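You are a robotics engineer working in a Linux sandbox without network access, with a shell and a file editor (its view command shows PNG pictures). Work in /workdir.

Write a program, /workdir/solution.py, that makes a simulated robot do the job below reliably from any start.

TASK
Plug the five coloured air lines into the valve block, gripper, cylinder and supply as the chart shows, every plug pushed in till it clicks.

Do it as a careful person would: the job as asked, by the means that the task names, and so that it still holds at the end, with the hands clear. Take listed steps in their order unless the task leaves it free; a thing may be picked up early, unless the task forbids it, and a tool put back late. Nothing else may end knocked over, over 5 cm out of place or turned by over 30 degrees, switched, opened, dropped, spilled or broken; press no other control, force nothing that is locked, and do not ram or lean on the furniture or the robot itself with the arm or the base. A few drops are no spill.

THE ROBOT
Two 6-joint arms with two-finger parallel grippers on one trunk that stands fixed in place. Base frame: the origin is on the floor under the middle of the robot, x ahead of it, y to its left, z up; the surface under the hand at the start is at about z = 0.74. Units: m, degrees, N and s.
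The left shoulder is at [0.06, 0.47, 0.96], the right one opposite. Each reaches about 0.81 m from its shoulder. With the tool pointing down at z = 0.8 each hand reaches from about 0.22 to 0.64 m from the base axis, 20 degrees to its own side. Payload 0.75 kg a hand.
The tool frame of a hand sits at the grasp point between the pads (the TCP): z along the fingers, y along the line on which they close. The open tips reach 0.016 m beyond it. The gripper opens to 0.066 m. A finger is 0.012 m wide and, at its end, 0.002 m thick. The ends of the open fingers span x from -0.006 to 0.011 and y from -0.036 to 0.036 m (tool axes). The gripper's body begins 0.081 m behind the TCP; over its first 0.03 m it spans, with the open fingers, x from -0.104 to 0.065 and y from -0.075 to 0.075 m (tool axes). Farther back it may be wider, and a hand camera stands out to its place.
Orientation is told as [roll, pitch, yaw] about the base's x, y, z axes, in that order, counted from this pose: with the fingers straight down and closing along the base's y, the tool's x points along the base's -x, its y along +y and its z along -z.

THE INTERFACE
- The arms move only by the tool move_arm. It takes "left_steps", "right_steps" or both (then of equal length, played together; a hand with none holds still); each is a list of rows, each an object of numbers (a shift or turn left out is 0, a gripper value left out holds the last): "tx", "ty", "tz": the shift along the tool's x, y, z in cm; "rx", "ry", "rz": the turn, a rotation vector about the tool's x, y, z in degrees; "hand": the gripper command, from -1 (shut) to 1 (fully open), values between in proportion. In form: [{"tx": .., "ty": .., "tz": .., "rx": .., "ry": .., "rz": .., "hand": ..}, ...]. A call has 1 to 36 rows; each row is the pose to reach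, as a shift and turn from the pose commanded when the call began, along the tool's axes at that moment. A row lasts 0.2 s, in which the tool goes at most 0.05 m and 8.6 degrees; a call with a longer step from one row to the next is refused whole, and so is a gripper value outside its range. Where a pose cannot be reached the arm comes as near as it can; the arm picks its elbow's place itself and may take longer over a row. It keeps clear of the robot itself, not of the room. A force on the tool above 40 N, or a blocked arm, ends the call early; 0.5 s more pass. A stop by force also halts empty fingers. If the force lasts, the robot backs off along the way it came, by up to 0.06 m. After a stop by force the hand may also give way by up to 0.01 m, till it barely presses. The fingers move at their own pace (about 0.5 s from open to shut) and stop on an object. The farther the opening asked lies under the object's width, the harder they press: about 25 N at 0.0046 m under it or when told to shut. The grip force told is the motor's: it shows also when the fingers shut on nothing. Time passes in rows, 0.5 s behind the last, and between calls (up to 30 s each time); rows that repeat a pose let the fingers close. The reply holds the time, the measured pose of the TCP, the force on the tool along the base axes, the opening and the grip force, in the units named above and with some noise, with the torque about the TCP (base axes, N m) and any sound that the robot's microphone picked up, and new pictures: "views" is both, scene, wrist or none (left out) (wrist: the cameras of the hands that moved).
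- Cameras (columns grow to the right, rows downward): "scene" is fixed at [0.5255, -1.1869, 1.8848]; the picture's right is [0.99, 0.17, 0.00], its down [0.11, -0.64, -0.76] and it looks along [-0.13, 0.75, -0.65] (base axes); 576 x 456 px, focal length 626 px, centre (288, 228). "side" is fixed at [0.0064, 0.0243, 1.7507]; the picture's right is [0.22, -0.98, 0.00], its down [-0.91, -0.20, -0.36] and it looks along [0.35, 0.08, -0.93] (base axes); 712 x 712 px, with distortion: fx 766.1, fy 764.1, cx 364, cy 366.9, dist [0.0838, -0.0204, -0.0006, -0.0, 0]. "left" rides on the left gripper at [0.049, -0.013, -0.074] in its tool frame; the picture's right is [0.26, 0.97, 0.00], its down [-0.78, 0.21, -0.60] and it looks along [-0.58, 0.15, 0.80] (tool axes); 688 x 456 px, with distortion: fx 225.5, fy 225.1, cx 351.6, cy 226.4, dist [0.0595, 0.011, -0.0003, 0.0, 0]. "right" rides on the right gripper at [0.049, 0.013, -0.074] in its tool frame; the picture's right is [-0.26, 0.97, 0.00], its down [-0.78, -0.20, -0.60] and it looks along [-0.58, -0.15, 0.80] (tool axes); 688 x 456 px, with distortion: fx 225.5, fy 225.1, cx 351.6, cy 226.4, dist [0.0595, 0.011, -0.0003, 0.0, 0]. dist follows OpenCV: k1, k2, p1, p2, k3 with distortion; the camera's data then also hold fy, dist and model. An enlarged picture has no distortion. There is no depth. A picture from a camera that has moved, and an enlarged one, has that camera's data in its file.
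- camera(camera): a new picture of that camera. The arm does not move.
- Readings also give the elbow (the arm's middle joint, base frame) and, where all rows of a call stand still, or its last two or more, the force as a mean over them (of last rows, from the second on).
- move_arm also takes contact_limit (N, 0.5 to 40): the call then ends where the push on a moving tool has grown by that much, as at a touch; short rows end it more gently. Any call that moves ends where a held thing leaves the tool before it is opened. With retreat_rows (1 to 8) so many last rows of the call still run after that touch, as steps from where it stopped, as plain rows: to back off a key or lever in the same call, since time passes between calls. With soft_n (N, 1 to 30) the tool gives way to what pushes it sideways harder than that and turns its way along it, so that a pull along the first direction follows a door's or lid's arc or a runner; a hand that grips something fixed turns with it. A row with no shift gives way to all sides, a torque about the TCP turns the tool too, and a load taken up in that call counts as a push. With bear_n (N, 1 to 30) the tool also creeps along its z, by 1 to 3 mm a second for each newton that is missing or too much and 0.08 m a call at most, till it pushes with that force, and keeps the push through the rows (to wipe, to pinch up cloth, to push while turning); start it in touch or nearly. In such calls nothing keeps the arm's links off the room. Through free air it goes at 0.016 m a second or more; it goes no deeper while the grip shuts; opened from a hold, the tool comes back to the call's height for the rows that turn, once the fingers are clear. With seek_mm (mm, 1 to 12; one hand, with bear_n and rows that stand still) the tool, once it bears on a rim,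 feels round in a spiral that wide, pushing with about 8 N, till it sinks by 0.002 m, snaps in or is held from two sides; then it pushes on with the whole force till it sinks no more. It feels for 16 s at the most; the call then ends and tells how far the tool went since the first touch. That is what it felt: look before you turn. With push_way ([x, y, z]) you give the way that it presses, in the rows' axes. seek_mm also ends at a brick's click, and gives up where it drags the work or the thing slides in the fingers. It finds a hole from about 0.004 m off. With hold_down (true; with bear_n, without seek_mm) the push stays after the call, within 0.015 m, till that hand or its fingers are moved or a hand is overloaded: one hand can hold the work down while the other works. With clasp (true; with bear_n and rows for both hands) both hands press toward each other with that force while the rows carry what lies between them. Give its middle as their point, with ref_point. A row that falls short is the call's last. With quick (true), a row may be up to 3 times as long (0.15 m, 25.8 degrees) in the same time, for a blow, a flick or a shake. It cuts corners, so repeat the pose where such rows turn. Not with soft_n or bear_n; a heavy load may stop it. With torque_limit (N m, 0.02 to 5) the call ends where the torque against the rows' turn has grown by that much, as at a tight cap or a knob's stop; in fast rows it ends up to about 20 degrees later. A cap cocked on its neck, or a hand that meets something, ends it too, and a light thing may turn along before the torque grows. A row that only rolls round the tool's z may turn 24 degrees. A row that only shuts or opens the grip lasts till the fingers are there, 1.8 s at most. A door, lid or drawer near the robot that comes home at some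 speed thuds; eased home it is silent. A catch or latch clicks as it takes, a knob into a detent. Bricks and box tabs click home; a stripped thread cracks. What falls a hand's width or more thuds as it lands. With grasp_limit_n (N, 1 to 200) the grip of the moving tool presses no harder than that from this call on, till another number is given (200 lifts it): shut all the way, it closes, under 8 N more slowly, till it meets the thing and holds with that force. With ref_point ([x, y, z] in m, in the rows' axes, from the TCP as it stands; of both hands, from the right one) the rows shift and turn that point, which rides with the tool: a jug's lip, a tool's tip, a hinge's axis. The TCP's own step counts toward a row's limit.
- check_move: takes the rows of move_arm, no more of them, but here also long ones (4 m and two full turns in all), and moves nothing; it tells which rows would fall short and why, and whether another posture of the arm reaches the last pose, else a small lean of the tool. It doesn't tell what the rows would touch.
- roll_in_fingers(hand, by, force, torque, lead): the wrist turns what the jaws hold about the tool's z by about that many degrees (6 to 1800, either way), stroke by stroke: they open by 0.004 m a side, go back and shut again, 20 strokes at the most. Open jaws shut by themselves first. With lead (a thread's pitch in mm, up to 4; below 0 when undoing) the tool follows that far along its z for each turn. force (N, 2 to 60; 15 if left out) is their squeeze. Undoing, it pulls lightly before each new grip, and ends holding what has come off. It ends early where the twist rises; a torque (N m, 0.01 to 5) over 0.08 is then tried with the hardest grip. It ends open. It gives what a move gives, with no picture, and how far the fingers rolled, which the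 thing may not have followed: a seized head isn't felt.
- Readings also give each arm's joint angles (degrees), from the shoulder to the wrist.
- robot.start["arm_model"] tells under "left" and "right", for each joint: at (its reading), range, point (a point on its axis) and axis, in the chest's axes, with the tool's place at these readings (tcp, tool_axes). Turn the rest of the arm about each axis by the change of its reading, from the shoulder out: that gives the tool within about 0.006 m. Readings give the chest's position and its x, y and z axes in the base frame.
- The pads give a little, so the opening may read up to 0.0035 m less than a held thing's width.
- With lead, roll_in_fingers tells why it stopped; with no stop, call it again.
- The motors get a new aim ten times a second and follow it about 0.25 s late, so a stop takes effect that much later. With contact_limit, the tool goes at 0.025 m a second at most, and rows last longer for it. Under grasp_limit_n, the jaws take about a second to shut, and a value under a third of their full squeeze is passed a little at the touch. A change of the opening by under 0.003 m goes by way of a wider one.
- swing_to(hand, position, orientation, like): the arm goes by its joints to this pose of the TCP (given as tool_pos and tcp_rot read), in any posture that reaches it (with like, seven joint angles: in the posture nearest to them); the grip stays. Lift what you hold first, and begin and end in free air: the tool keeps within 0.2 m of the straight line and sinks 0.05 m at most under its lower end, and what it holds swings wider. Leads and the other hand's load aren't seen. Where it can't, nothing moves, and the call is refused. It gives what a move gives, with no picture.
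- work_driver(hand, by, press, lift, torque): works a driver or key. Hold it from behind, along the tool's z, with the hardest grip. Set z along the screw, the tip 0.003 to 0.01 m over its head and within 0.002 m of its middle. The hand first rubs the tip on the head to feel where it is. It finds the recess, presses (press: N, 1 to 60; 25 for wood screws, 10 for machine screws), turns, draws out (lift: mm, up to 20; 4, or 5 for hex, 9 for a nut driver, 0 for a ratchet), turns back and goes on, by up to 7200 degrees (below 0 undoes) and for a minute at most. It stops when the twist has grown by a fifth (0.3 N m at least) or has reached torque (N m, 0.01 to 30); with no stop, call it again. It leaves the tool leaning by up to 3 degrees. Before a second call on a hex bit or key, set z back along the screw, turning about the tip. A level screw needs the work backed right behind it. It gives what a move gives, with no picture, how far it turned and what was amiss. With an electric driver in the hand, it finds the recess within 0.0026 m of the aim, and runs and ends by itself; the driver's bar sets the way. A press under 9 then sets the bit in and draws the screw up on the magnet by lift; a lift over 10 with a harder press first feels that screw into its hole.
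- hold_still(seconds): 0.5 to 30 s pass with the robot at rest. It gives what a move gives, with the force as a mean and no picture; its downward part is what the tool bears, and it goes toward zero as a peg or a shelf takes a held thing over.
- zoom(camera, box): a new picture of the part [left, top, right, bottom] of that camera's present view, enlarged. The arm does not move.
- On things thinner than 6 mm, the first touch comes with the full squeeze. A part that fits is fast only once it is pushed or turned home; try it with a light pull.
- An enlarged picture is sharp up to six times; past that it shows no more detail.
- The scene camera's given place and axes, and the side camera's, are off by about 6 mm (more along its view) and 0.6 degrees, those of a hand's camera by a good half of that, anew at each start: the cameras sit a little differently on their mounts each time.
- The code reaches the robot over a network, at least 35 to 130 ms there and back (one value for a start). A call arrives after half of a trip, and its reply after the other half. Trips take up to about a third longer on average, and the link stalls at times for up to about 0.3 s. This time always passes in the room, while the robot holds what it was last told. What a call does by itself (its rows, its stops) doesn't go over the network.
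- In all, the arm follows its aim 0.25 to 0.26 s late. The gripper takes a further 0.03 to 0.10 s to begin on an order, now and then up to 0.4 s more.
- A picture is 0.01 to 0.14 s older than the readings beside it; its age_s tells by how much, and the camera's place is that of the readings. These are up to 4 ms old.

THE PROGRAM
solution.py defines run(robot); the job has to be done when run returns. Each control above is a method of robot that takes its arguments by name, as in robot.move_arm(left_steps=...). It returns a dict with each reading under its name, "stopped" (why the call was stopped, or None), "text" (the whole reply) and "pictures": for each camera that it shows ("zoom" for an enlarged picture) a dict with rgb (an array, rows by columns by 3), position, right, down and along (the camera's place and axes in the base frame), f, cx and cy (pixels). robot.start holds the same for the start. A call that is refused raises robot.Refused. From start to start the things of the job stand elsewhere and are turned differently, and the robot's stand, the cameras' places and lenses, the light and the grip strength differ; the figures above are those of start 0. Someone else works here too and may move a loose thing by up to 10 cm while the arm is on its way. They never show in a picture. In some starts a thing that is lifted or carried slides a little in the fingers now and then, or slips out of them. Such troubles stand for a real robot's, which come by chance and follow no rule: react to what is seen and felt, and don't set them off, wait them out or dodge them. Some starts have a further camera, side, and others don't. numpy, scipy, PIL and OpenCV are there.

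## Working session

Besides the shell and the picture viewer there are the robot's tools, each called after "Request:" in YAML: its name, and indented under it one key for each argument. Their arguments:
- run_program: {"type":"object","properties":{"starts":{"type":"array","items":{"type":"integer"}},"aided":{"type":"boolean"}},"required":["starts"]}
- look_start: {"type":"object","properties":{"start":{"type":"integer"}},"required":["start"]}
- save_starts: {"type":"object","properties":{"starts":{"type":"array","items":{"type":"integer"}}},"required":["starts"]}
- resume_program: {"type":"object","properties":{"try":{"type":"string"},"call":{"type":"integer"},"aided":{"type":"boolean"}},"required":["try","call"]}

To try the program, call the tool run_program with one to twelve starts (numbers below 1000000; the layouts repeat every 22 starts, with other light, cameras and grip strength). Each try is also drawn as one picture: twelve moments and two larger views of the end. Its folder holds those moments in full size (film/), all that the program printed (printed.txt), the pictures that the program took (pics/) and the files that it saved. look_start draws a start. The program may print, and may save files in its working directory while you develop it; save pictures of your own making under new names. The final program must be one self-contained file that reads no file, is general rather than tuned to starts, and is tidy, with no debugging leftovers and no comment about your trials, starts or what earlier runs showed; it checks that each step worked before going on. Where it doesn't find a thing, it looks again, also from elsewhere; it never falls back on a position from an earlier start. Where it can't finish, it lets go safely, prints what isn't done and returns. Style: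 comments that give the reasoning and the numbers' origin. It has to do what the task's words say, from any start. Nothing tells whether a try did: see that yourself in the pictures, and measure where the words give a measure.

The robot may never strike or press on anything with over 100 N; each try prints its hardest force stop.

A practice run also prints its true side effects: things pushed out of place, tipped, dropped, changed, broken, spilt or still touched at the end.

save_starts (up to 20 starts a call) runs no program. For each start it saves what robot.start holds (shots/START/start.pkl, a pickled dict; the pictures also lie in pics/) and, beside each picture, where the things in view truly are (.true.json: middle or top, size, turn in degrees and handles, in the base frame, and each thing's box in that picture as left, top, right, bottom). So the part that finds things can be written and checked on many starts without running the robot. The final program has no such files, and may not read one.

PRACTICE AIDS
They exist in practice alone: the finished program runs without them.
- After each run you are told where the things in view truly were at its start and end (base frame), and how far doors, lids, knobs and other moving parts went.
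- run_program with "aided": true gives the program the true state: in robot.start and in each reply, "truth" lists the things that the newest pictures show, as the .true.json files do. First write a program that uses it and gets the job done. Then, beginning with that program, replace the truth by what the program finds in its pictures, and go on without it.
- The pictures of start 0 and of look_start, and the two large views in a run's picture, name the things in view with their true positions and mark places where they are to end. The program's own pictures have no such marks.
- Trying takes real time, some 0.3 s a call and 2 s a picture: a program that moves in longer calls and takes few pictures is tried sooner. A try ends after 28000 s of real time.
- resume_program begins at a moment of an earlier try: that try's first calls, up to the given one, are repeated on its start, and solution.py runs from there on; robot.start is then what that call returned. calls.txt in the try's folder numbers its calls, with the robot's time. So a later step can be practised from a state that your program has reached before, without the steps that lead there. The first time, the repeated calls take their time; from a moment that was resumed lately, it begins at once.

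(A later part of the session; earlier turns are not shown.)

Request:
run_program:
  starts: [66,46,47,49,50,75,58,82,64,65,78,73]
  aided: true

```text
start 66: the program ran to its end; ended at 665 s after 484 calls; force stops 0; side effects: none; picture: runs/030_start66/film.png
truly, at the start (base frame, m): red air line middle [0.243, 0.086, 0.743]; red hose plug middle [0.259, 0.322, 0.747], turned -13.0 degrees; red hose plug middle [0.227, -0.151, 0.747], turned -12.0 degrees; blue air line middle [0.32, 0.213, 0.743]; blue hose plug middle [0.339, 0.45, 0.747], turned -12.0 degrees; blue hose plug middle [0.301, -0.023, 0.747], turned -13.0 degrees; yellow air line middle [0.411, 0.201, 0.743]; yellow hose plug middle [0.373, 0.436, 0.747], turned 4.0 degrees; yellow hose plug middle [0.45, -0.033, 0.747], turned 5.0 degrees; black air line middle [0.441, 0.01, 0.743]; black hose plug middle [0.451, 0.247, 0.747], turned -6.0 degrees; black hose plug middle [0.424, -0.227, 0.747], turned -11.0 degrees; green air line middle [0.468, 0.162, 0.743]; green hose plug middle [0.442, 0.397, 0.747], turned -3.0 degrees; green hose plug middle [0.494, -0.074, 0.747], turned -2.0 degrees; air line chart middle [0.706, 0.021, 0.873], turned -91.0 degrees
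truly, at the end (base frame, m): red air line middle [0.373, -0.046, 0.759]; red hose plug middle [0.489, 0.058, 0.78], turned -90.0 degrees; red hose plug middle [0.488, -0.155, 0.78], turned -91.0 degrees; blue air line middle [0.394, 0.172, 0.762]; blue hose plug middle [0.489, 0.268, 0.78], turned 21.0 degrees; blue hose plug middle [0.489, 0.184, 0.78], turned 107.0 degrees; yellow air line middle [0.405, 0.216, 0.762]; yellow hose plug middle [0.489, 0.39, 0.78], turned 23.0 degrees; yellow hose plug middle [0.489, 0.1, 0.78], turned -69.0 degrees; black air line middle [0.386, 0.005, 0.759]; black hose plug middle [0.489, 0.016, 0.78], turned -84.0 degrees; black hose plug middle [0.489, -0.095, 0.78], turned 88.0 degrees; green air line middle [0.393, 0.183, 0.759]; green hose plug middle [0.489, 0.312, 0.78], turned 35.0 degrees; green hose plug middle [0.489, 0.142, 0.78], turned -90.0 degrees; model forearm middle [0.441, -0.494, 0.922], turned to 120.0 degrees (shut 0.0, open 120.0)
truly, parts that move: model forearm turns from 0 (shut) to 120 (open) degrees: 120 at the start, 120 to 120 on the way, 120 at the end
Trying again, as the plug slipped out.
All ten plugs have clicked in and are seen to be home.

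start 46: the program ran to its end; ended at 647 s after 483 calls; force stops 0; side effects: none; picture: runs/030_start46/film.png
truly, at the start (base frame, m): red air line middle [0.318, -0.027, 0.743]; red hose plug middle [0.312, 0.211, 0.747], turned -5.0 degrees; red hose plug middle [0.327, -0.264, 0.747], turned 1.0 degrees; blue air line middle [0.277, 0.036, 0.743]; blue hose plug middle [0.272, 0.273, 0.747], turned -7.0 degrees; blue hose plug middle [0.281, -0.202, 0.747], turned -7.0 degrees; yellow air line middle [0.404, 0.04, 0.744]; yellow hose plug middle [0.456, 0.269, 0.747], turned -6.0 degrees; yellow hose plug middle [0.332, -0.185, 0.747], turned 168.0 degrees; black air line middle [0.379, 0.018, 0.743]; black hose plug middle [0.356, 0.254, 0.747], turned -8.0 degrees; black hose plug middle [0.398, -0.217, 0.747], turned -14.0 degrees; green air line middle [0.409, 0.148, 0.744]; green hose plug middle [0.398, 0.382, 0.747], turned -19.0 degrees; green hose plug middle [0.446, -0.085, 0.747], turned -3.0 degrees; air line chart middle [0.71, 0.091, 0.873], turned -84.0 degrees
truly, at the end (base frame, m): red air line middle [0.374, -0.096, 0.759]; red hose plug middle [0.489, 0.009, 0.78], turned -109.0 degrees; red hose plug middle [0.489, -0.205, 0.78], turned -154.0 degrees; blue air line middle [0.368, 0.173, 0.759]; blue hose plug middle [0.489, 0.218, 0.78], turned -162.0 degrees; blue hose plug middle [0.489, 0.134, 0.78], turned 105.0 degrees; yellow air line middle [0.387, 0.194, 0.759]; yellow hose plug middle [0.489, 0.34, 0.78], turned -89.0 degrees; yellow hose plug middle [0.489, 0.05, 0.78], turned -91.0 degrees; black air line middle [0.382, -0.126, 0.757]; black hose plug middle [0.489, -0.034, 0.78], turned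 -31.0 degrees; black hose plug middle [0.489, -0.145, 0.78], turned 135.0 degrees; green air line middle [0.374, 0.164, 0.756]; green hose plug middle [0.489, 0.262, 0.78], turned 45.0 degrees; green hose plug middle [0.489, 0.092, 0.78], turned -150.0 degrees; model forearm middle [0.441, -0.544, 0.922], turned to 120.0 degrees (shut 0.0, open 120.0)
truly, parts that move: model forearm turns from 0 (shut) to 120 (open) degrees: 120 at the start, 120 to 120 on the way, 120 at the end
All ten plugs have clicked in and are seen to be home.

start 47: the program ran to its end; ended at 1300 s after 998 calls; force stops 15, the hardest at 40 N; side effects: none; picture: runs/030_start47/film.png
truly, at the start (base frame, m): red air line middle [0.278, -0.1, 0.743]; red hose plug middle [0.279, 0.137, 0.747], turned -9.0 degrees; red hose plug middle [0.277, -0.337, 0.747], turned -9.0 degrees; blue air line middle [0.339, -0.076, 0.743]; blue hose plug middle [0.339, 0.162, 0.747], turned -8.0 degrees; blue hose plug middle [0.338, -0.313, 0.747], turned -8.0 degrees; yellow air line middle [0.45, 0.044, 0.744]; yellow hose plug middle [0.406, 0.277, 0.747], turned 0.0 degrees; yellow hose plug middle [0.509, -0.186, 0.747], turned -69.0 degrees; black air line middle [0.445, -0.115, 0.743]; black hose plug middle [0.495, 0.111, 0.747], turned -9.0 degrees; black hose plug middle [0.402, -0.343, 0.747], turned -15.0 degrees; green air line middle [0.487, -0.146, 0.744]; green hose plug middle [0.45, 0.069, 0.747], turned -54.0 degrees; green hose plug middle [0.487, -0.377, 0.747], turned 3.0 degrees; model finger middle [0.405, -0.6, 0.769], turned -90.0 degrees
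truly, at the end (base frame, m): red air line middle [0.425, -0.241, 0.757]; red hose plug middle [0.539, -0.142, 0.78], turned -71.0 degrees; red hose plug middle [0.538, -0.355, 0.779], turned 166.0 degrees; blue air line middle [0.484, -0.041, 0.776]; blue hose plug middle [0.539, 0.068, 0.78], turned -79.0 degrees; blue hose plug middle [0.539, -0.016, 0.78], turned 93.0 degrees; yellow air line middle [0.441, 0.047, 0.755]; yellow hose plug middle [0.539, 0.19, 0.78], turned -90.0 degrees; yellow hose plug middle [0.539, -0.1, 0.78], turned 127.0 degrees; black air line middle [0.435, -0.289, 0.76]; black hose plug middle [0.539, -0.184, 0.781], turned -90.0 degrees; black hose plug middle [0.539, -0.296, 0.779], turned -89.0 degrees; green air line middle [0.493, -0.023, 0.755]; green hose plug middle [0.538, 0.111, 0.779], turned 97.0 degrees; green hose plug middle [0.538, -0.059, 0.78], turned -89.0 degrees; red thumb nut middle [0.322, 0.44, 0.747], turned -90.0 degrees
Trying again, as the fingers did not close on the black hose alone.
Trying again, as the fingers did not close on the black hose alone.
Trying again, as the fingers did not close on the black hose alone.
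Trying again, as the red plug did not click into C.
Trying again, as the red plug did not click into C.
Trying again, as the red plug did not click into C.
Trying again, as the red plug did not click into C.
Trying again, as the red plug did not click into C.
Trying again, as the fingers did not close on the black hose alone.
All ten plugs have clicked in and are seen to be home.

start 49: the program ran to its end; ended at 593 s after 423 calls; force stops 0; side effects: none; picture: runs/030_start49/film.png
truly, at the start (base frame, m): red air line middle [0.262, 0.027, 0.743]; red hose plug middle [0.266, 0.264, 0.747], turned -10.0 degrees; red hose plug middle [0.258, -0.21, 0.747], turned -9.0 degrees; blue air line middle [0.301, 0.176, 0.743]; blue hose plug middle [0.299, 0.413, 0.747], turned -7.0 degrees; blue hose plug middle [0.303, -0.062, 0.747], turned -8.0 degrees; yellow air line middle [0.442, 0.013, 0.743]; yellow hose plug middle [0.434, 0.25, 0.747], turned -7.0 degrees; yellow hose plug middle [0.448, -0.224, 0.747], turned -6.0 degrees; black air line middle [0.359, 0.038, 0.743]; black hose plug middle [0.366, 0.275, 0.747], turned -12.0 degrees; black hose plug middle [0.361, -0.199, 0.747], turned -7.0 degrees; green air line middle [0.375, 0.121, 0.743]; green hose plug middle [0.333, 0.354, 0.747], turned 2.0 degrees; green hose plug middle [0.418, -0.112, 0.747], turned 4.0 degrees; air line chart middle [0.674, -0.038, 0.873], turned -89.0 degrees
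truly, at the end (base frame, m): red air line middle [0.374, -0.092, 0.757]; red hose plug middle [0.488, 0.008, 0.779], turned -79.0 degrees; red hose plug middle [0.489, -0.205, 0.779], turned -179.0 degrees; blue air line middle [0.368, 0.174, 0.758]; blue hose plug middle [0.489, 0.218, 0.779], turned 13.0 degrees; blue hose plug middle [0.489, 0.134, 0.78], turned 144.0 degrees; yellow air line middle [0.389, 0.193, 0.757]; yellow hose plug middle [0.488, 0.34, 0.779], turned -40.0 degrees; yellow hose plug middle [0.489, 0.05, 0.78], turned 151.0 degrees; black air line middle [0.367, -0.097, 0.758]; black hose plug middle [0.489, -0.034, 0.78], turned -93.0 degrees; black hose plug middle [0.489, -0.145, 0.78], turned 103.0 degrees; green air line middle [0.374, 0.155, 0.757]; green hose plug middle [0.489, 0.262, 0.779], turned -3.0 degrees; green hose plug middle [0.489, 0.092, 0.78], turned 82.0 degrees; model forearm middle [0.442, -0.544, 0.922], turned to 120.0 degrees (shut 0.0, open 120.0)
truly, parts that move: model forearm turns from 0 (shut) to 120 (open) degrees: 120 at the start, 120 to 120 on the way, 120 at the end
All ten plugs have clicked in and are seen to be home.

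start 50: the program ran to its end; ended at 636 s after 466 calls; force stops 0; side effects: none; picture: runs/030_start50/film.png
truly, at the start (base frame, m): red air line middle [0.287, -0.083, 0.743]; red hose plug middle [0.292, 0.154, 0.747], turned -8.0 degrees; red hose plug middle [0.281, -0.32, 0.747], turned -8.0 degrees; blue air line middle [0.311, 0.027, 0.743]; blue hose plug middle [0.325, 0.263, 0.747], turned -10.0 degrees; blue hose plug middle [0.297, -0.21, 0.747], turned -10.0 degrees; yellow air line middle [0.465, 0.089, 0.743]; yellow hose plug middle [0.423, 0.323, 0.747], turned 1.0 degrees; yellow hose plug middle [0.506, -0.144, 0.747], turned 2.0 degrees; black air line middle [0.437, -0.099, 0.743]; black hose plug middle [0.408, 0.136, 0.747], turned -1.0 degrees; black hose plug middle [0.465, -0.335, 0.747], turned -1.0 degrees; green air line middle [0.523, -0.031, 0.743]; green hose plug middle [0.529, 0.206, 0.747], turned -9.0 degrees; green hose plug middle [0.518, -0.269, 0.747], turned -9.0 degrees; model finger middle [0.405, -0.5, 0.769], turned -90.0 degrees
truly, at the end (base frame, m): red air line middle [0.424, -0.147, 0.76]; red hose plug middle [0.539, -0.042, 0.78], turned 82.0 degrees; red hose plug middle [0.539, -0.255, 0.78], turned -162.0 degrees; blue air line middle [0.418, 0.122, 0.76]; blue hose plug middle [0.538, 0.168, 0.779], turned -4.0 degrees; blue hose plug middle [0.539, 0.084, 0.781], turned 21.0 degrees; yellow air line middle [0.438, 0.145, 0.76]; yellow hose plug middle [0.539, 0.29, 0.779], turned 1.0 degrees; yellow hose plug middle [0.539, 0.0, 0.78], turned 100.0 degrees; black air line middle [0.418, -0.142, 0.757]; black hose plug middle [0.539, -0.084, 0.78], turned -39.0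 degrees; black hose plug middle [0.538, -0.195, 0.78], turned 59.0 degrees; green air line middle [0.423, 0.109, 0.757]; green hose plug middle [0.538, 0.212, 0.78], turned 93.0 degrees; green hose plug middle [0.539, 0.041, 0.78], turned -85.0 degrees; model forearm middle [0.491, -0.594, 0.922], turned to 120.0 degrees (shut 0.0, open 120.0)
truly, parts that move: model forearm turns from 0 (shut) to 120 (open) degrees: 120 at the start, 120 to 120 on the way, 120 at the end
Trying again, as the green plug sits in the fingers so that it can't reach B.
All ten plugs have clicked in and are seen to be home.

start 75: the program ran to its end; ended at 796 s after 586 calls; force stops 1, the hardest at 40 N; side effects: none; picture: runs/030_start75/film.png
truly, at the start (base frame, m): red air line middle [0.255, 0.043, 0.743]; red hose plug middle [0.263, 0.28, 0.747], turned -11.0 degrees; red hose plug middle [0.245, -0.194, 0.747], turned -11.0 degrees; blue air line middle [0.404, 0.199, 0.743]; blue hose plug middle [0.377, 0.434, 0.747], turned -4.0 degrees; blue hose plug middle [0.443, -0.035, 0.747], turned 0.0 degrees; yellow air line middle [0.46, 0.04, 0.743]; yellow hose plug middle [0.477, 0.277, 0.747], turned -12.0 degrees; yellow hose plug middle [0.442, -0.196, 0.747], turned -12.0 degrees; black air line middle [0.384, 0.054, 0.744]; black hose plug middle [0.441, 0.277, 0.747], turned -2.0 degrees; black hose plug middle [0.358, -0.167, 0.747], turned -3.0 degrees; green air line middle [0.386, 0.072, 0.743]; green hose plug middle [0.367, 0.308, 0.747], turned -6.0 degrees; green hose plug middle [0.409, -0.163, 0.747], turned -9.0 degrees; model finger middle [0.355, -0.4, 0.769], turned -90.0 degrees
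truly, at the end (base frame, m): red air line middle [0.375, -0.046, 0.757]; red hose plug middle [0.489, 0.058, 0.779], turned 15.0 degrees; red hose plug middle [0.489, -0.155, 0.78], turned -93.0 degrees; blue air line middle [0.379, 0.208, 0.761]; blue hose plug middle [0.489, 0.268, 0.779], turned -14.0 degrees; blue hose plug middle [0.489, 0.183, 0.78], turned 93.0 degrees; yellow air line middle [0.39, 0.238, 0.757]; yellow hose plug middle [0.489, 0.389, 0.78], turned 89.0 degrees; yellow hose plug middle [0.489, 0.1, 0.78], turned 143.0 degrees; black air line middle [0.368, -0.049, 0.759]; black hose plug middle [0.489, 0.016, 0.78], turned -85.0 degrees; black hose plug middle [0.489, -0.095, 0.78], turned 142.0 degrees; green air line middle [0.377, 0.205, 0.755]; green hose plug middle [0.489, 0.312, 0.779], turned -18.0 degrees; green hose plug middle [0.489, 0.142, 0.78], turned -131.0 degrees; model forearm middle [0.441, -0.494, 0.922], turned to 120.0 degrees (shut 0.0, open 120.0)
truly, parts that move: model forearm turns from 0 (shut) to 120 (open) degrees: 120 at the start, 120 to 120 on the way, 120 at the end
Trying again, as the fingers did not close on the blue hose alone.
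Trying again, as the fingers did not close on the green hose alone.
All ten plugs have clicked in and are seen to be home.

start 58: the program ran to its end; ended at 594 s after 410 calls; force stops 0; side effects: none; picture: runs/030_start58/film.png
truly, at the start (base frame, m): red air line middle [0.249, -0.028, 0.743]; red hose plug middle [0.245, 0.21, 0.747], turned -6.0 degrees; red hose plug middle [0.253, -0.265, 0.747], turned -6.0 degrees; blue air line middle [0.28, 0.078, 0.743]; blue hose plug middle [0.306, 0.314, 0.747], turned -12.0 degrees; blue hose plug middle [0.242, -0.156, 0.747], turned -103.0 degrees; yellow air line middle [0.358, 0.048, 0.744]; yellow hose plug middle [0.366, 0.285, 0.747], turned -11.0 degrees; yellow hose plug middle [0.35, -0.188, 0.747], turned -89.0 degrees; black air line middle [0.354, -0.097, 0.743]; black hose plug middle [0.385, 0.138, 0.747], turned -15.0 degrees; black hose plug middle [0.321, -0.332, 0.747], turned -14.0 degrees; green air line middle [0.444, 0.125, 0.743]; green hose plug middle [0.422, 0.361, 0.747], turned -3.0 degrees; green hose plug middle [0.466, -0.112, 0.747], turned -3.0 degrees; snap-on finger middle [0.407, 0.516, 0.764], turned -96.0 degrees
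truly, at the end (base frame, m): red air line middle [0.374, -0.145, 0.757]; red hose plug middle [0.489, -0.042, 0.78], turned -43.0 degrees; red hose plug middle [0.489, -0.255, 0.78], turned -96.0 degrees; blue air line middle [0.453, 0.026, 0.784]; blue hose plug middle [0.489, 0.166, 0.78], turned 111.0 degrees; blue hose plug middle [0.488, 0.081, 0.78], turned -16.0 degrees; yellow air line middle [0.399, 0.12, 0.765]; yellow hose plug middle [0.489, 0.29, 0.78], turned 7.0 degrees; yellow hose plug middle [0.488, -0.001, 0.78], turned -86.0 degrees; black air line middle [0.368, -0.144, 0.76]; black hose plug middle [0.488, -0.082, 0.781], turned 134.0 degrees; black hose plug middle [0.489, -0.195, 0.78], turned 104.0 degrees; green air line middle [0.435, 0.111, 0.76]; green hose plug middle [0.489, 0.212, 0.78], turned -89.0 degrees; green hose plug middle [0.489, 0.042, 0.78], turned -93.0 degrees; model forearm middle [0.442, -0.594, 0.922], turned to 120.0 degrees (shut 0.0, open 120.0)
truly, parts that move: model forearm turns from 0 (shut) to 120 (open) degrees: 120 at the start, 120 to 120 on the way, 120 at the end
All ten plugs have clicked in and are seen to be home.

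start 82: the program ran to its end; ended at 794 s after 561 calls; force stops 0; side effects: none; picture: runs/030_start82/film.png
truly, at the start (base frame, m): red air line middle [0.298, -0.028, 0.743]; red hose plug middle [0.316, 0.208, 0.747], turned -10.0 degrees; red hose plug middle [0.28, -0.265, 0.747], turned -10.0 degrees; blue air line middle [0.355, 0.222, 0.743]; blue hose plug middle [0.387, 0.448, 0.747], turned -5.0 degrees; blue hose plug middle [0.226, 0.054, 0.727], turned -162.0 degrees; yellow air line middle [0.331, -0.029, 0.745]; yellow hose plug middle [0.348, 0.205, 0.747], turned -107.0 degrees; yellow hose plug middle [0.334, -0.265, 0.747], turned -8.0 degrees; black air line middle [0.514, 0.117, 0.744]; black hose plug middle [0.52, 0.349, 0.747], turned 1.0 degrees; black hose plug middle [0.497, -0.115, 0.747], turned 3.0 degrees; green air line middle [0.49, 0.206, 0.743]; green hose plug middle [0.474, 0.442, 0.747], turned 0.0 degrees; green hose plug middle [0.524, -0.028, 0.747], turned 7.0 degrees; model finger middle [0.405, -0.45, 0.769], turned -90.0 degrees
truly, at the end (base frame, m): red air line middle [0.425, -0.094, 0.758]; red hose plug middle [0.539, 0.008, 0.781], turned -103.0 degrees; red hose plug middle [0.539, -0.205, 0.78], turned 177.0 degrees; blue air line middle [0.459, 0.17, 0.761]; blue hose plug middle [0.539, 0.218, 0.78], turned 137.0 degrees; blue hose plug middle [0.539, 0.134, 0.78], turned -36.0 degrees; yellow air line middle [0.451, 0.165, 0.759]; yellow hose plug middle [0.539, 0.339, 0.78], turned -84.0 degrees; yellow hose plug middle [0.538, 0.049, 0.78], turned -87.0 degrees; black air line middle [0.469, -0.046, 0.769]; black hose plug middle [0.538, -0.035, 0.781], turned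 97.0 degrees; black hose plug middle [0.539, -0.144, 0.78], turned 88.0 degrees; green air line middle [0.444, 0.13, 0.757]; green hose plug middle [0.539, 0.262, 0.78], turned 25.0 degrees; green hose plug middle [0.539, 0.092, 0.78], turned 98.0 degrees; model forearm middle [0.492, -0.544, 0.922], turned to 120.0 degrees (shut 0.0, open 120.0)
truly, parts that move: model forearm turns from 0 (shut) to 120 (open) degrees: 120 at the start, 120 to 120 on the way, 120 at the end
All ten plugs have clicked in and are seen to be home.

start 64: the program ran to its end; ended at 701 s after 521 calls; force stops 1, the hardest at 40 N; side effects: none; picture: runs/030_start64/film.png
truly, at the start (base frame, m): red air line middle [0.298, -0.076, 0.743]; red hose plug middle [0.28, 0.16, 0.747], turned -4.0 degrees; red hose plug middle [0.317, -0.313, 0.747], turned -4.0 degrees; blue air line middle [0.38, 0.085, 0.743]; blue hose plug middle [0.393, 0.322, 0.747], turned -8.0 degrees; blue hose plug middle [0.367, -0.152, 0.747], turned -7.0 degrees; yellow air line middle [0.359, -0.074, 0.743]; yellow hose plug middle [0.36, 0.164, 0.747], turned -6.0 degrees; yellow hose plug middle [0.362, -0.311, 0.747], turned -5.0 degrees; black air line middle [0.424, -0.023, 0.743]; black hose plug middle [0.422, 0.214, 0.747], turned -7.0 degrees; black hose plug middle [0.427, -0.261, 0.747], turned -7.0 degrees; green air line middle [0.461, 0.101, 0.743]; green hose plug middle [0.451, 0.338, 0.747], turned -5.0 degrees; green hose plug middle [0.473, -0.136, 0.747], turned -5.0 degrees; finger tip middle [0.387, 0.515, 0.749], turned -100.0 degrees
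truly, at the end (base frame, m): red air line middle [0.424, -0.144, 0.758]; red hose plug middle [0.539, -0.042, 0.78], turned 96.0 degrees; red hose plug middle [0.539, -0.255, 0.779], turned 162.0 degrees; blue air line middle [0.448, 0.073, 0.758]; blue hose plug middle [0.539, 0.168, 0.779], turned -19.0 degrees; blue hose plug middle [0.539, 0.083, 0.78], turned -131.0 degrees; yellow air line middle [0.442, 0.133, 0.759]; yellow hose plug middle [0.539, 0.29, 0.779], turned -88.0 degrees; yellow hose plug middle [0.539, 0.0, 0.779], turned -94.0 degrees; black air line middle [0.493, -0.083, 0.773]; black hose plug middle [0.539, -0.084, 0.78], turned -80.0 degrees; black hose plug middle [0.539, -0.195, 0.78], turned 69.0 degrees; green air line middle [0.441, 0.085, 0.755]; green hose plug middle [0.538, 0.212, 0.779], turned -47.0 degrees; green hose plug middle [0.539, 0.042, 0.779], turned -92.0 degrees; model forearm middle [0.491, -0.594, 0.922], turned to 120.0 degrees (shut 0.0, open 120.0)
truly, parts that move: model forearm turns from 0 (shut) to 120 (open) degrees: 120 at the start, 120 to 120 on the way, 120 at the end
Trying again, as the arm was stopped.
Trying again, as the black plug does not show in the fingers as it should.
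All ten plugs have clicked in and are seen to be home.

start 65: the program ran to its end; ended at 647 s after 458 calls; force stops 0; side effects: none; picture: runs/030_start65/film.png
truly, at the start (base frame, m): red air line middle [0.289, -0.088, 0.743]; red hose plug middle [0.252, 0.146, 0.747], turned 4.0 degrees; red hose plug middle [0.321, -0.324, 0.747], turned 2.0 degrees; blue air line middle [0.327, 0.019, 0.743]; blue hose plug middle [0.348, 0.254, 0.747], turned -16.0 degrees; blue hose plug middle [0.324, -0.219, 0.747], turned -5.0 degrees; yellow air line middle [0.467, -0.017, 0.744]; yellow hose plug middle [0.481, 0.219, 0.747], turned -14.0 degrees; yellow hose plug middle [0.437, -0.252, 0.747], turned -22.0 degrees; black air line middle [0.366, 0.036, 0.743]; black hose plug middle [0.366, 0.273, 0.747], turned -8.0 degrees; black hose plug middle [0.366, -0.201, 0.747], turned -8.0 degrees; green air line middle [0.442, -0.075, 0.743]; green hose plug middle [0.409, 0.159, 0.747], turned -7.0 degrees; green hose plug middle [0.481, -0.308, 0.747], turned -5.0 degrees; snap-on finger middle [0.408, 0.516, 0.764], turned -96.0 degrees
truly, at the end (base frame, m): red air line middle [0.374, -0.145, 0.757]; red hose plug middle [0.489, -0.042, 0.78], turned -40.0 degrees; red hose plug middle [0.488, -0.255, 0.78], turned 173.0 degrees; blue air line middle [0.445, 0.06, 0.777]; blue hose plug middle [0.489, 0.168, 0.779], turned 86.0 degrees; blue hose plug middle [0.33, -0.122, 0.747], turned -130.0 degrees; yellow air line middle [0.412, 0.11, 0.766]; yellow hose plug middle [0.489, 0.29, 0.78], turned 56.0 degrees; yellow hose plug middle [0.489, 0.0, 0.78], turned -90.0 degrees; black air line middle [0.392, -0.121, 0.759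]; black hose plug middle [0.488, -0.084, 0.781], turned 151.0 degrees; black hose plug middle [0.489, -0.195, 0.78], turned 115.0 degrees; green air line middle [0.401, 0.073, 0.759]; green hose plug middle [0.489, 0.212, 0.78], turned -8.0 degrees; green hose plug middle [0.489, 0.042, 0.78], turned -92.0 degrees; model forearm middle [0.441, -0.594, 0.922], turned to 120.0 degrees (shut 0.0, open 120.0)
truly, parts that move: model forearm turns from 0 (shut) to 120 (open) degrees: 120 at the start, 120 to 120 on the way, 120 at the end
Trying again, as the fingers did not close on the black hose alone.
Giving up, as no way is left to take the remaining plugs.
Not done: blue in A.

start 78: the program ran to its end; ended at 670 s after 489 calls; force stops 0; side effects: none; picture: runs/030_start78/film.png
truly, at the start (base frame, m): red air line middle [0.297, 0.005, 0.743]; red hose plug middle [0.289, 0.242, 0.747], turned -7.0 degrees; red hose plug middle [0.305, -0.232, 0.747], turned -7.0 degrees; blue air line middle [0.358, 0.13, 0.743]; blue hose plug middle [0.372, 0.366, 0.747], turned -12.0 degrees; blue hose plug middle [0.342, -0.107, 0.747], turned -12.0 degrees; yellow air line middle [0.471, 0.181, 0.743]; yellow hose plug middle [0.497, 0.416, 0.747], turned -19.0 degrees; yellow hose plug middle [0.437, -0.053, 0.747], turned -18.0 degrees; black air line middle [0.479, -0.026, 0.744]; black hose plug middle [0.431, 0.202, 0.747], turned -66.0 degrees; black hose plug middle [0.498, -0.261, 0.747], turned 4.0 degrees; green air line middle [0.515, 0.036, 0.744]; green hose plug middle [0.544, 0.272, 0.747], turned 173.0 degrees; green hose plug middle [0.523, -0.199, 0.747], turned 9.0 degrees; model finger middle [0.405, -0.45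, 0.769], turned -90.0 degrees
truly, at the end (base frame, m): red air line middle [0.424, -0.095, 0.759]; red hose plug middle [0.539, 0.008, 0.779], turned -75.0 degrees; red hose plug middle [0.539, -0.205, 0.78], turned 73.0 degrees; blue air line middle [0.418, 0.179, 0.758]; blue hose plug middle [0.539, 0.218, 0.779], turned -4.0 degrees; blue hose plug middle [0.539, 0.134, 0.779], turned 133.0 degrees; yellow air line middle [0.44, 0.186, 0.755]; yellow hose plug middle [0.539, 0.339, 0.78], turned 77.0 degrees; yellow hose plug middle [0.538, 0.05, 0.779], turned 156.0 degrees; black air line middle [0.418, -0.097, 0.759]; black hose plug middle [0.539, -0.034, 0.78], turned 94.0 degrees; black hose plug middle [0.539, -0.145, 0.78], turned 67.0 degrees; green air line middle [0.423, 0.163, 0.758]; green hose plug middle [0.539, 0.262, 0.78], turned 90.0 degrees; green hose plug middle [0.538, 0.092, 0.78], turned 91.0 degrees; model forearm middle [0.492, -0.544, 0.922], turned to 120.0 degrees (shut 0.0, open 120.0)
truly, parts that move: model forearm turns from 0 (shut) to 120 (open) degrees: 120 at the start, 120 to 120 on the way, 120 at the end
All ten plugs have clicked in and are seen to be home.

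start 73: the program ran to its end; ended at 623 s after 460 calls; force stops 0; side effects: none; picture: runs/030_start73/film.png
truly, at the start (base frame, m): red air line middle [0.279, -0.186, 0.744]; red hose plug middle [0.318, 0.047, 0.747], turned -18.0 degrees; red hose plug middle [0.248, -0.421, 0.747], turned -12.0 degrees; blue air line middle [0.281, -0.12, 0.743]; blue hose plug middle [0.29, 0.11, 0.747], turned -25.0 degrees; blue hose plug middle [0.298, -0.354, 0.747], turned -10.0 degrees; yellow air line middle [0.325, -0.018, 0.743]; yellow hose plug middle [0.334, 0.219, 0.747], turned -11.0 degrees; yellow hose plug middle [0.315, -0.255, 0.747], turned -10.0 degrees; black air line middle [0.463, -0.096, 0.743]; black hose plug middle [0.466, 0.141, 0.747], turned -5.0 degrees; black hose plug middle [0.459, -0.334, 0.747], turned -5.0 degrees; green air line middle [0.413, 0.038, 0.743]; green hose plug middle [0.399, 0.275, 0.747], turned 2.0 degrees; green hose plug middle [0.391, -0.196, 0.747], turned -19.0 degrees; model forearm middle [0.441, -0.694, 0.922], turned to 120.0 degrees (shut 0.0, open 120.0)
truly, at the end (base frame, m): red air line middle [0.374, -0.25, 0.759]; red hose plug middle [0.489, -0.142, 0.78], turned -14.0 degrees; red hose plug middle [0.489, -0.355, 0.78], turned 170.0 degrees; blue air line middle [0.369, 0.017, 0.758]; blue hose plug middle [0.489, 0.068, 0.78], turned 86.0 degrees; blue hose plug middle [0.489, -0.016, 0.78], turned -97.0 degrees; yellow air line middle [0.389, 0.044, 0.758]; yellow hose plug middle [0.489, 0.19, 0.779], turned 12.0 degrees; yellow hose plug middle [0.489, -0.1, 0.78], turned -93.0 degrees; black air line middle [0.377, -0.268, 0.758]; black hose plug middle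 [0.489, -0.184, 0.78], turned -99.0 degrees; black hose plug middle [0.489, -0.295, 0.78], turned 95.0 degrees; green air line middle [0.407, -0.016, 0.759]; green hose plug middle [0.489, 0.112, 0.78], turned -89.0 degrees; green hose plug middle [0.489, -0.058, 0.78], turned 136.0 degrees; red thumb nut middle [0.272, 0.44, 0.747], turned -90.0 degrees
truly, parts that move: model forearm turns from 0 (shut) to 120 (open) degrees: 120 at the start, 120 to 120 on the way, 120 at the end
All ten plugs have clicked in and are seen to be home.
```

```bash
cd /workdir; cat dev/brief.sh; dev/brief.sh 030; wc -l src/*.py; ls runs | tail -15
```

```text
#!/bin/bash
# brief.sh NNN : one line a try
for d in /workdir/runs/$1_start*; do python3 - $d <<'P'
import sys,re
L=open(sys.argv[1]+'/log.txt').read().splitlines(); o=[]
for l in L:
    n=l[1:].split()[0] if l.startswith('[') else ''
    m=re.search(r'MOVE (\w+) (\w+) .*-> (\S+)',l)
    if m: o.append(m[3] if m[3][0]!='[' else f"{n}:{m[1][:3]}{'H' if m[2]=='hose' else 'P'}")
    elif 'NO MOVE' in l: o.append(n+':NOMOVE')
    elif 'heard' in l and 'snap' not in l: o.append(f"<{n} {l.split('heard ')[1]}>")
    elif 'pushed False' in l: o.append('miss')
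    elif 'STOP' in l: o.append(f"<{n} {'slip' if 'left the' in l else 'block' if 'blocked' in l else 'force'}>")
    elif 'SAY' in l and 'All ten' not in l and 'slipped' not in l and 'was stopped' not in l: o.append(f"<{n} {re.sub('Trying again, as the |the |plug ','',l.split('SAY ')[1])[:28]}>")
    elif 'CRASH' in l: o.append('CRASH')
print(sys.argv[1].split('start')[1],' '.join(o))
P
done
46 AIR P B OPEN CLOSE A PUSH 257:blaH D PULL 344:redH 373:redH 398:redH C
47 44:blaP P AIR B OPEN 190:blaH CLOSE 245:blaH 271:blaH <279 force> <280 fingers did not close on bla> 292:blaH <300 force> <301 fingers did not close on bla> 313:blaH <322 force> <323 fingers did not close on bla> A PULL C miss <443 force> miss <453 force> miss miss <473 red did not click into C.> C miss <520 force> miss <532 force> miss miss <554 red did not click into C.> C <583 force> miss <595 force> miss <607 force> miss miss <629 red did not click into C.> C <659 force> miss miss <685 force> miss miss <705 red did not click into C.> C <736 force> miss <749 force> miss <759 force> miss miss <780 red did not click into C.> C PUSH 853:blaH 880:blaH 906:blaH <922 fingers did not close on bla> D
49 44:yelP AIR P OPEN B CLOSE A PULL C PUSH 340:blaH D
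50 P AIR 107:greP OPEN B <172 green sits in fingers so tha> B CLOSE 248:bluP A PUSH 326:blaH D PULL C
58 B OPEN AIR P CLOSE 201:bluP A PULL C PUSH D
64 OPEN B CLOSE 138:bluP A P AIR PULL C 311:blaH PUSH 371:blaP <386 force> D <412 black does not show in finge> D miss miss
65 44:yelH AIR P 133:greP OPEN B CLOSE PULL C PUSH 346:blaH 371:blaH <381 fingers did not close on bla> D 430:NOMOVE 439:NOMOVE 448:NOMOVE 457:NOMOVE <457 Giving up, as no way is left> <458 Not done: blue in A.>
66 44:greP <53 slip> 65:greP OPEN B 147:yelP AIR P 229:blaP CLOSE A PUSH 343:blaH D PULL C
73 44:blaP B OPEN AIR P CLOSE A PUSH 294:blaH D PULL 381:redH C
75 44:yelP 66:bluH AIR P 158:bluH <167 force> <168 fingers did not close on blu> 180:greH <192 fingers did not close on gre> 204:bluH A CLOSE 292:greH OPEN B PULL C 449:blaH PUSH 507:blaH D
78 44:greH 69:greP AIR P OPEN B CLOSE A PULL C miss 347:blaH PUSH 409:blaH D
82 44:bluH 69:bluH 96:blaH B OPEN A CLOSE P 278:yelH 303:yelH 330:yelH AIR PULL C PUSH 483:blaH D
   14 src/00_head.py
   12 src/05_job.py
   83 src/10_arm.py
  114 src/20_view.py
  244 src/25_hand.py
   87 src/30_ports.py
   53 src/35_calibrate.py
   73 src/40_plugs.py
   64 src/45_room.py
  190 src/50_scene.py
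   83 src/55_survey.py
  325 src/60_plan.py
  216 src/70_work.py
   74 src/80_run.py
 1632 total
029_start61
029_start62
029_start63
030_start46
030_start47
030_start49
030_start50
030_start58
030_start64
030_start65
030_start66
030_start73
030_start75
030_start78
030_start82
```

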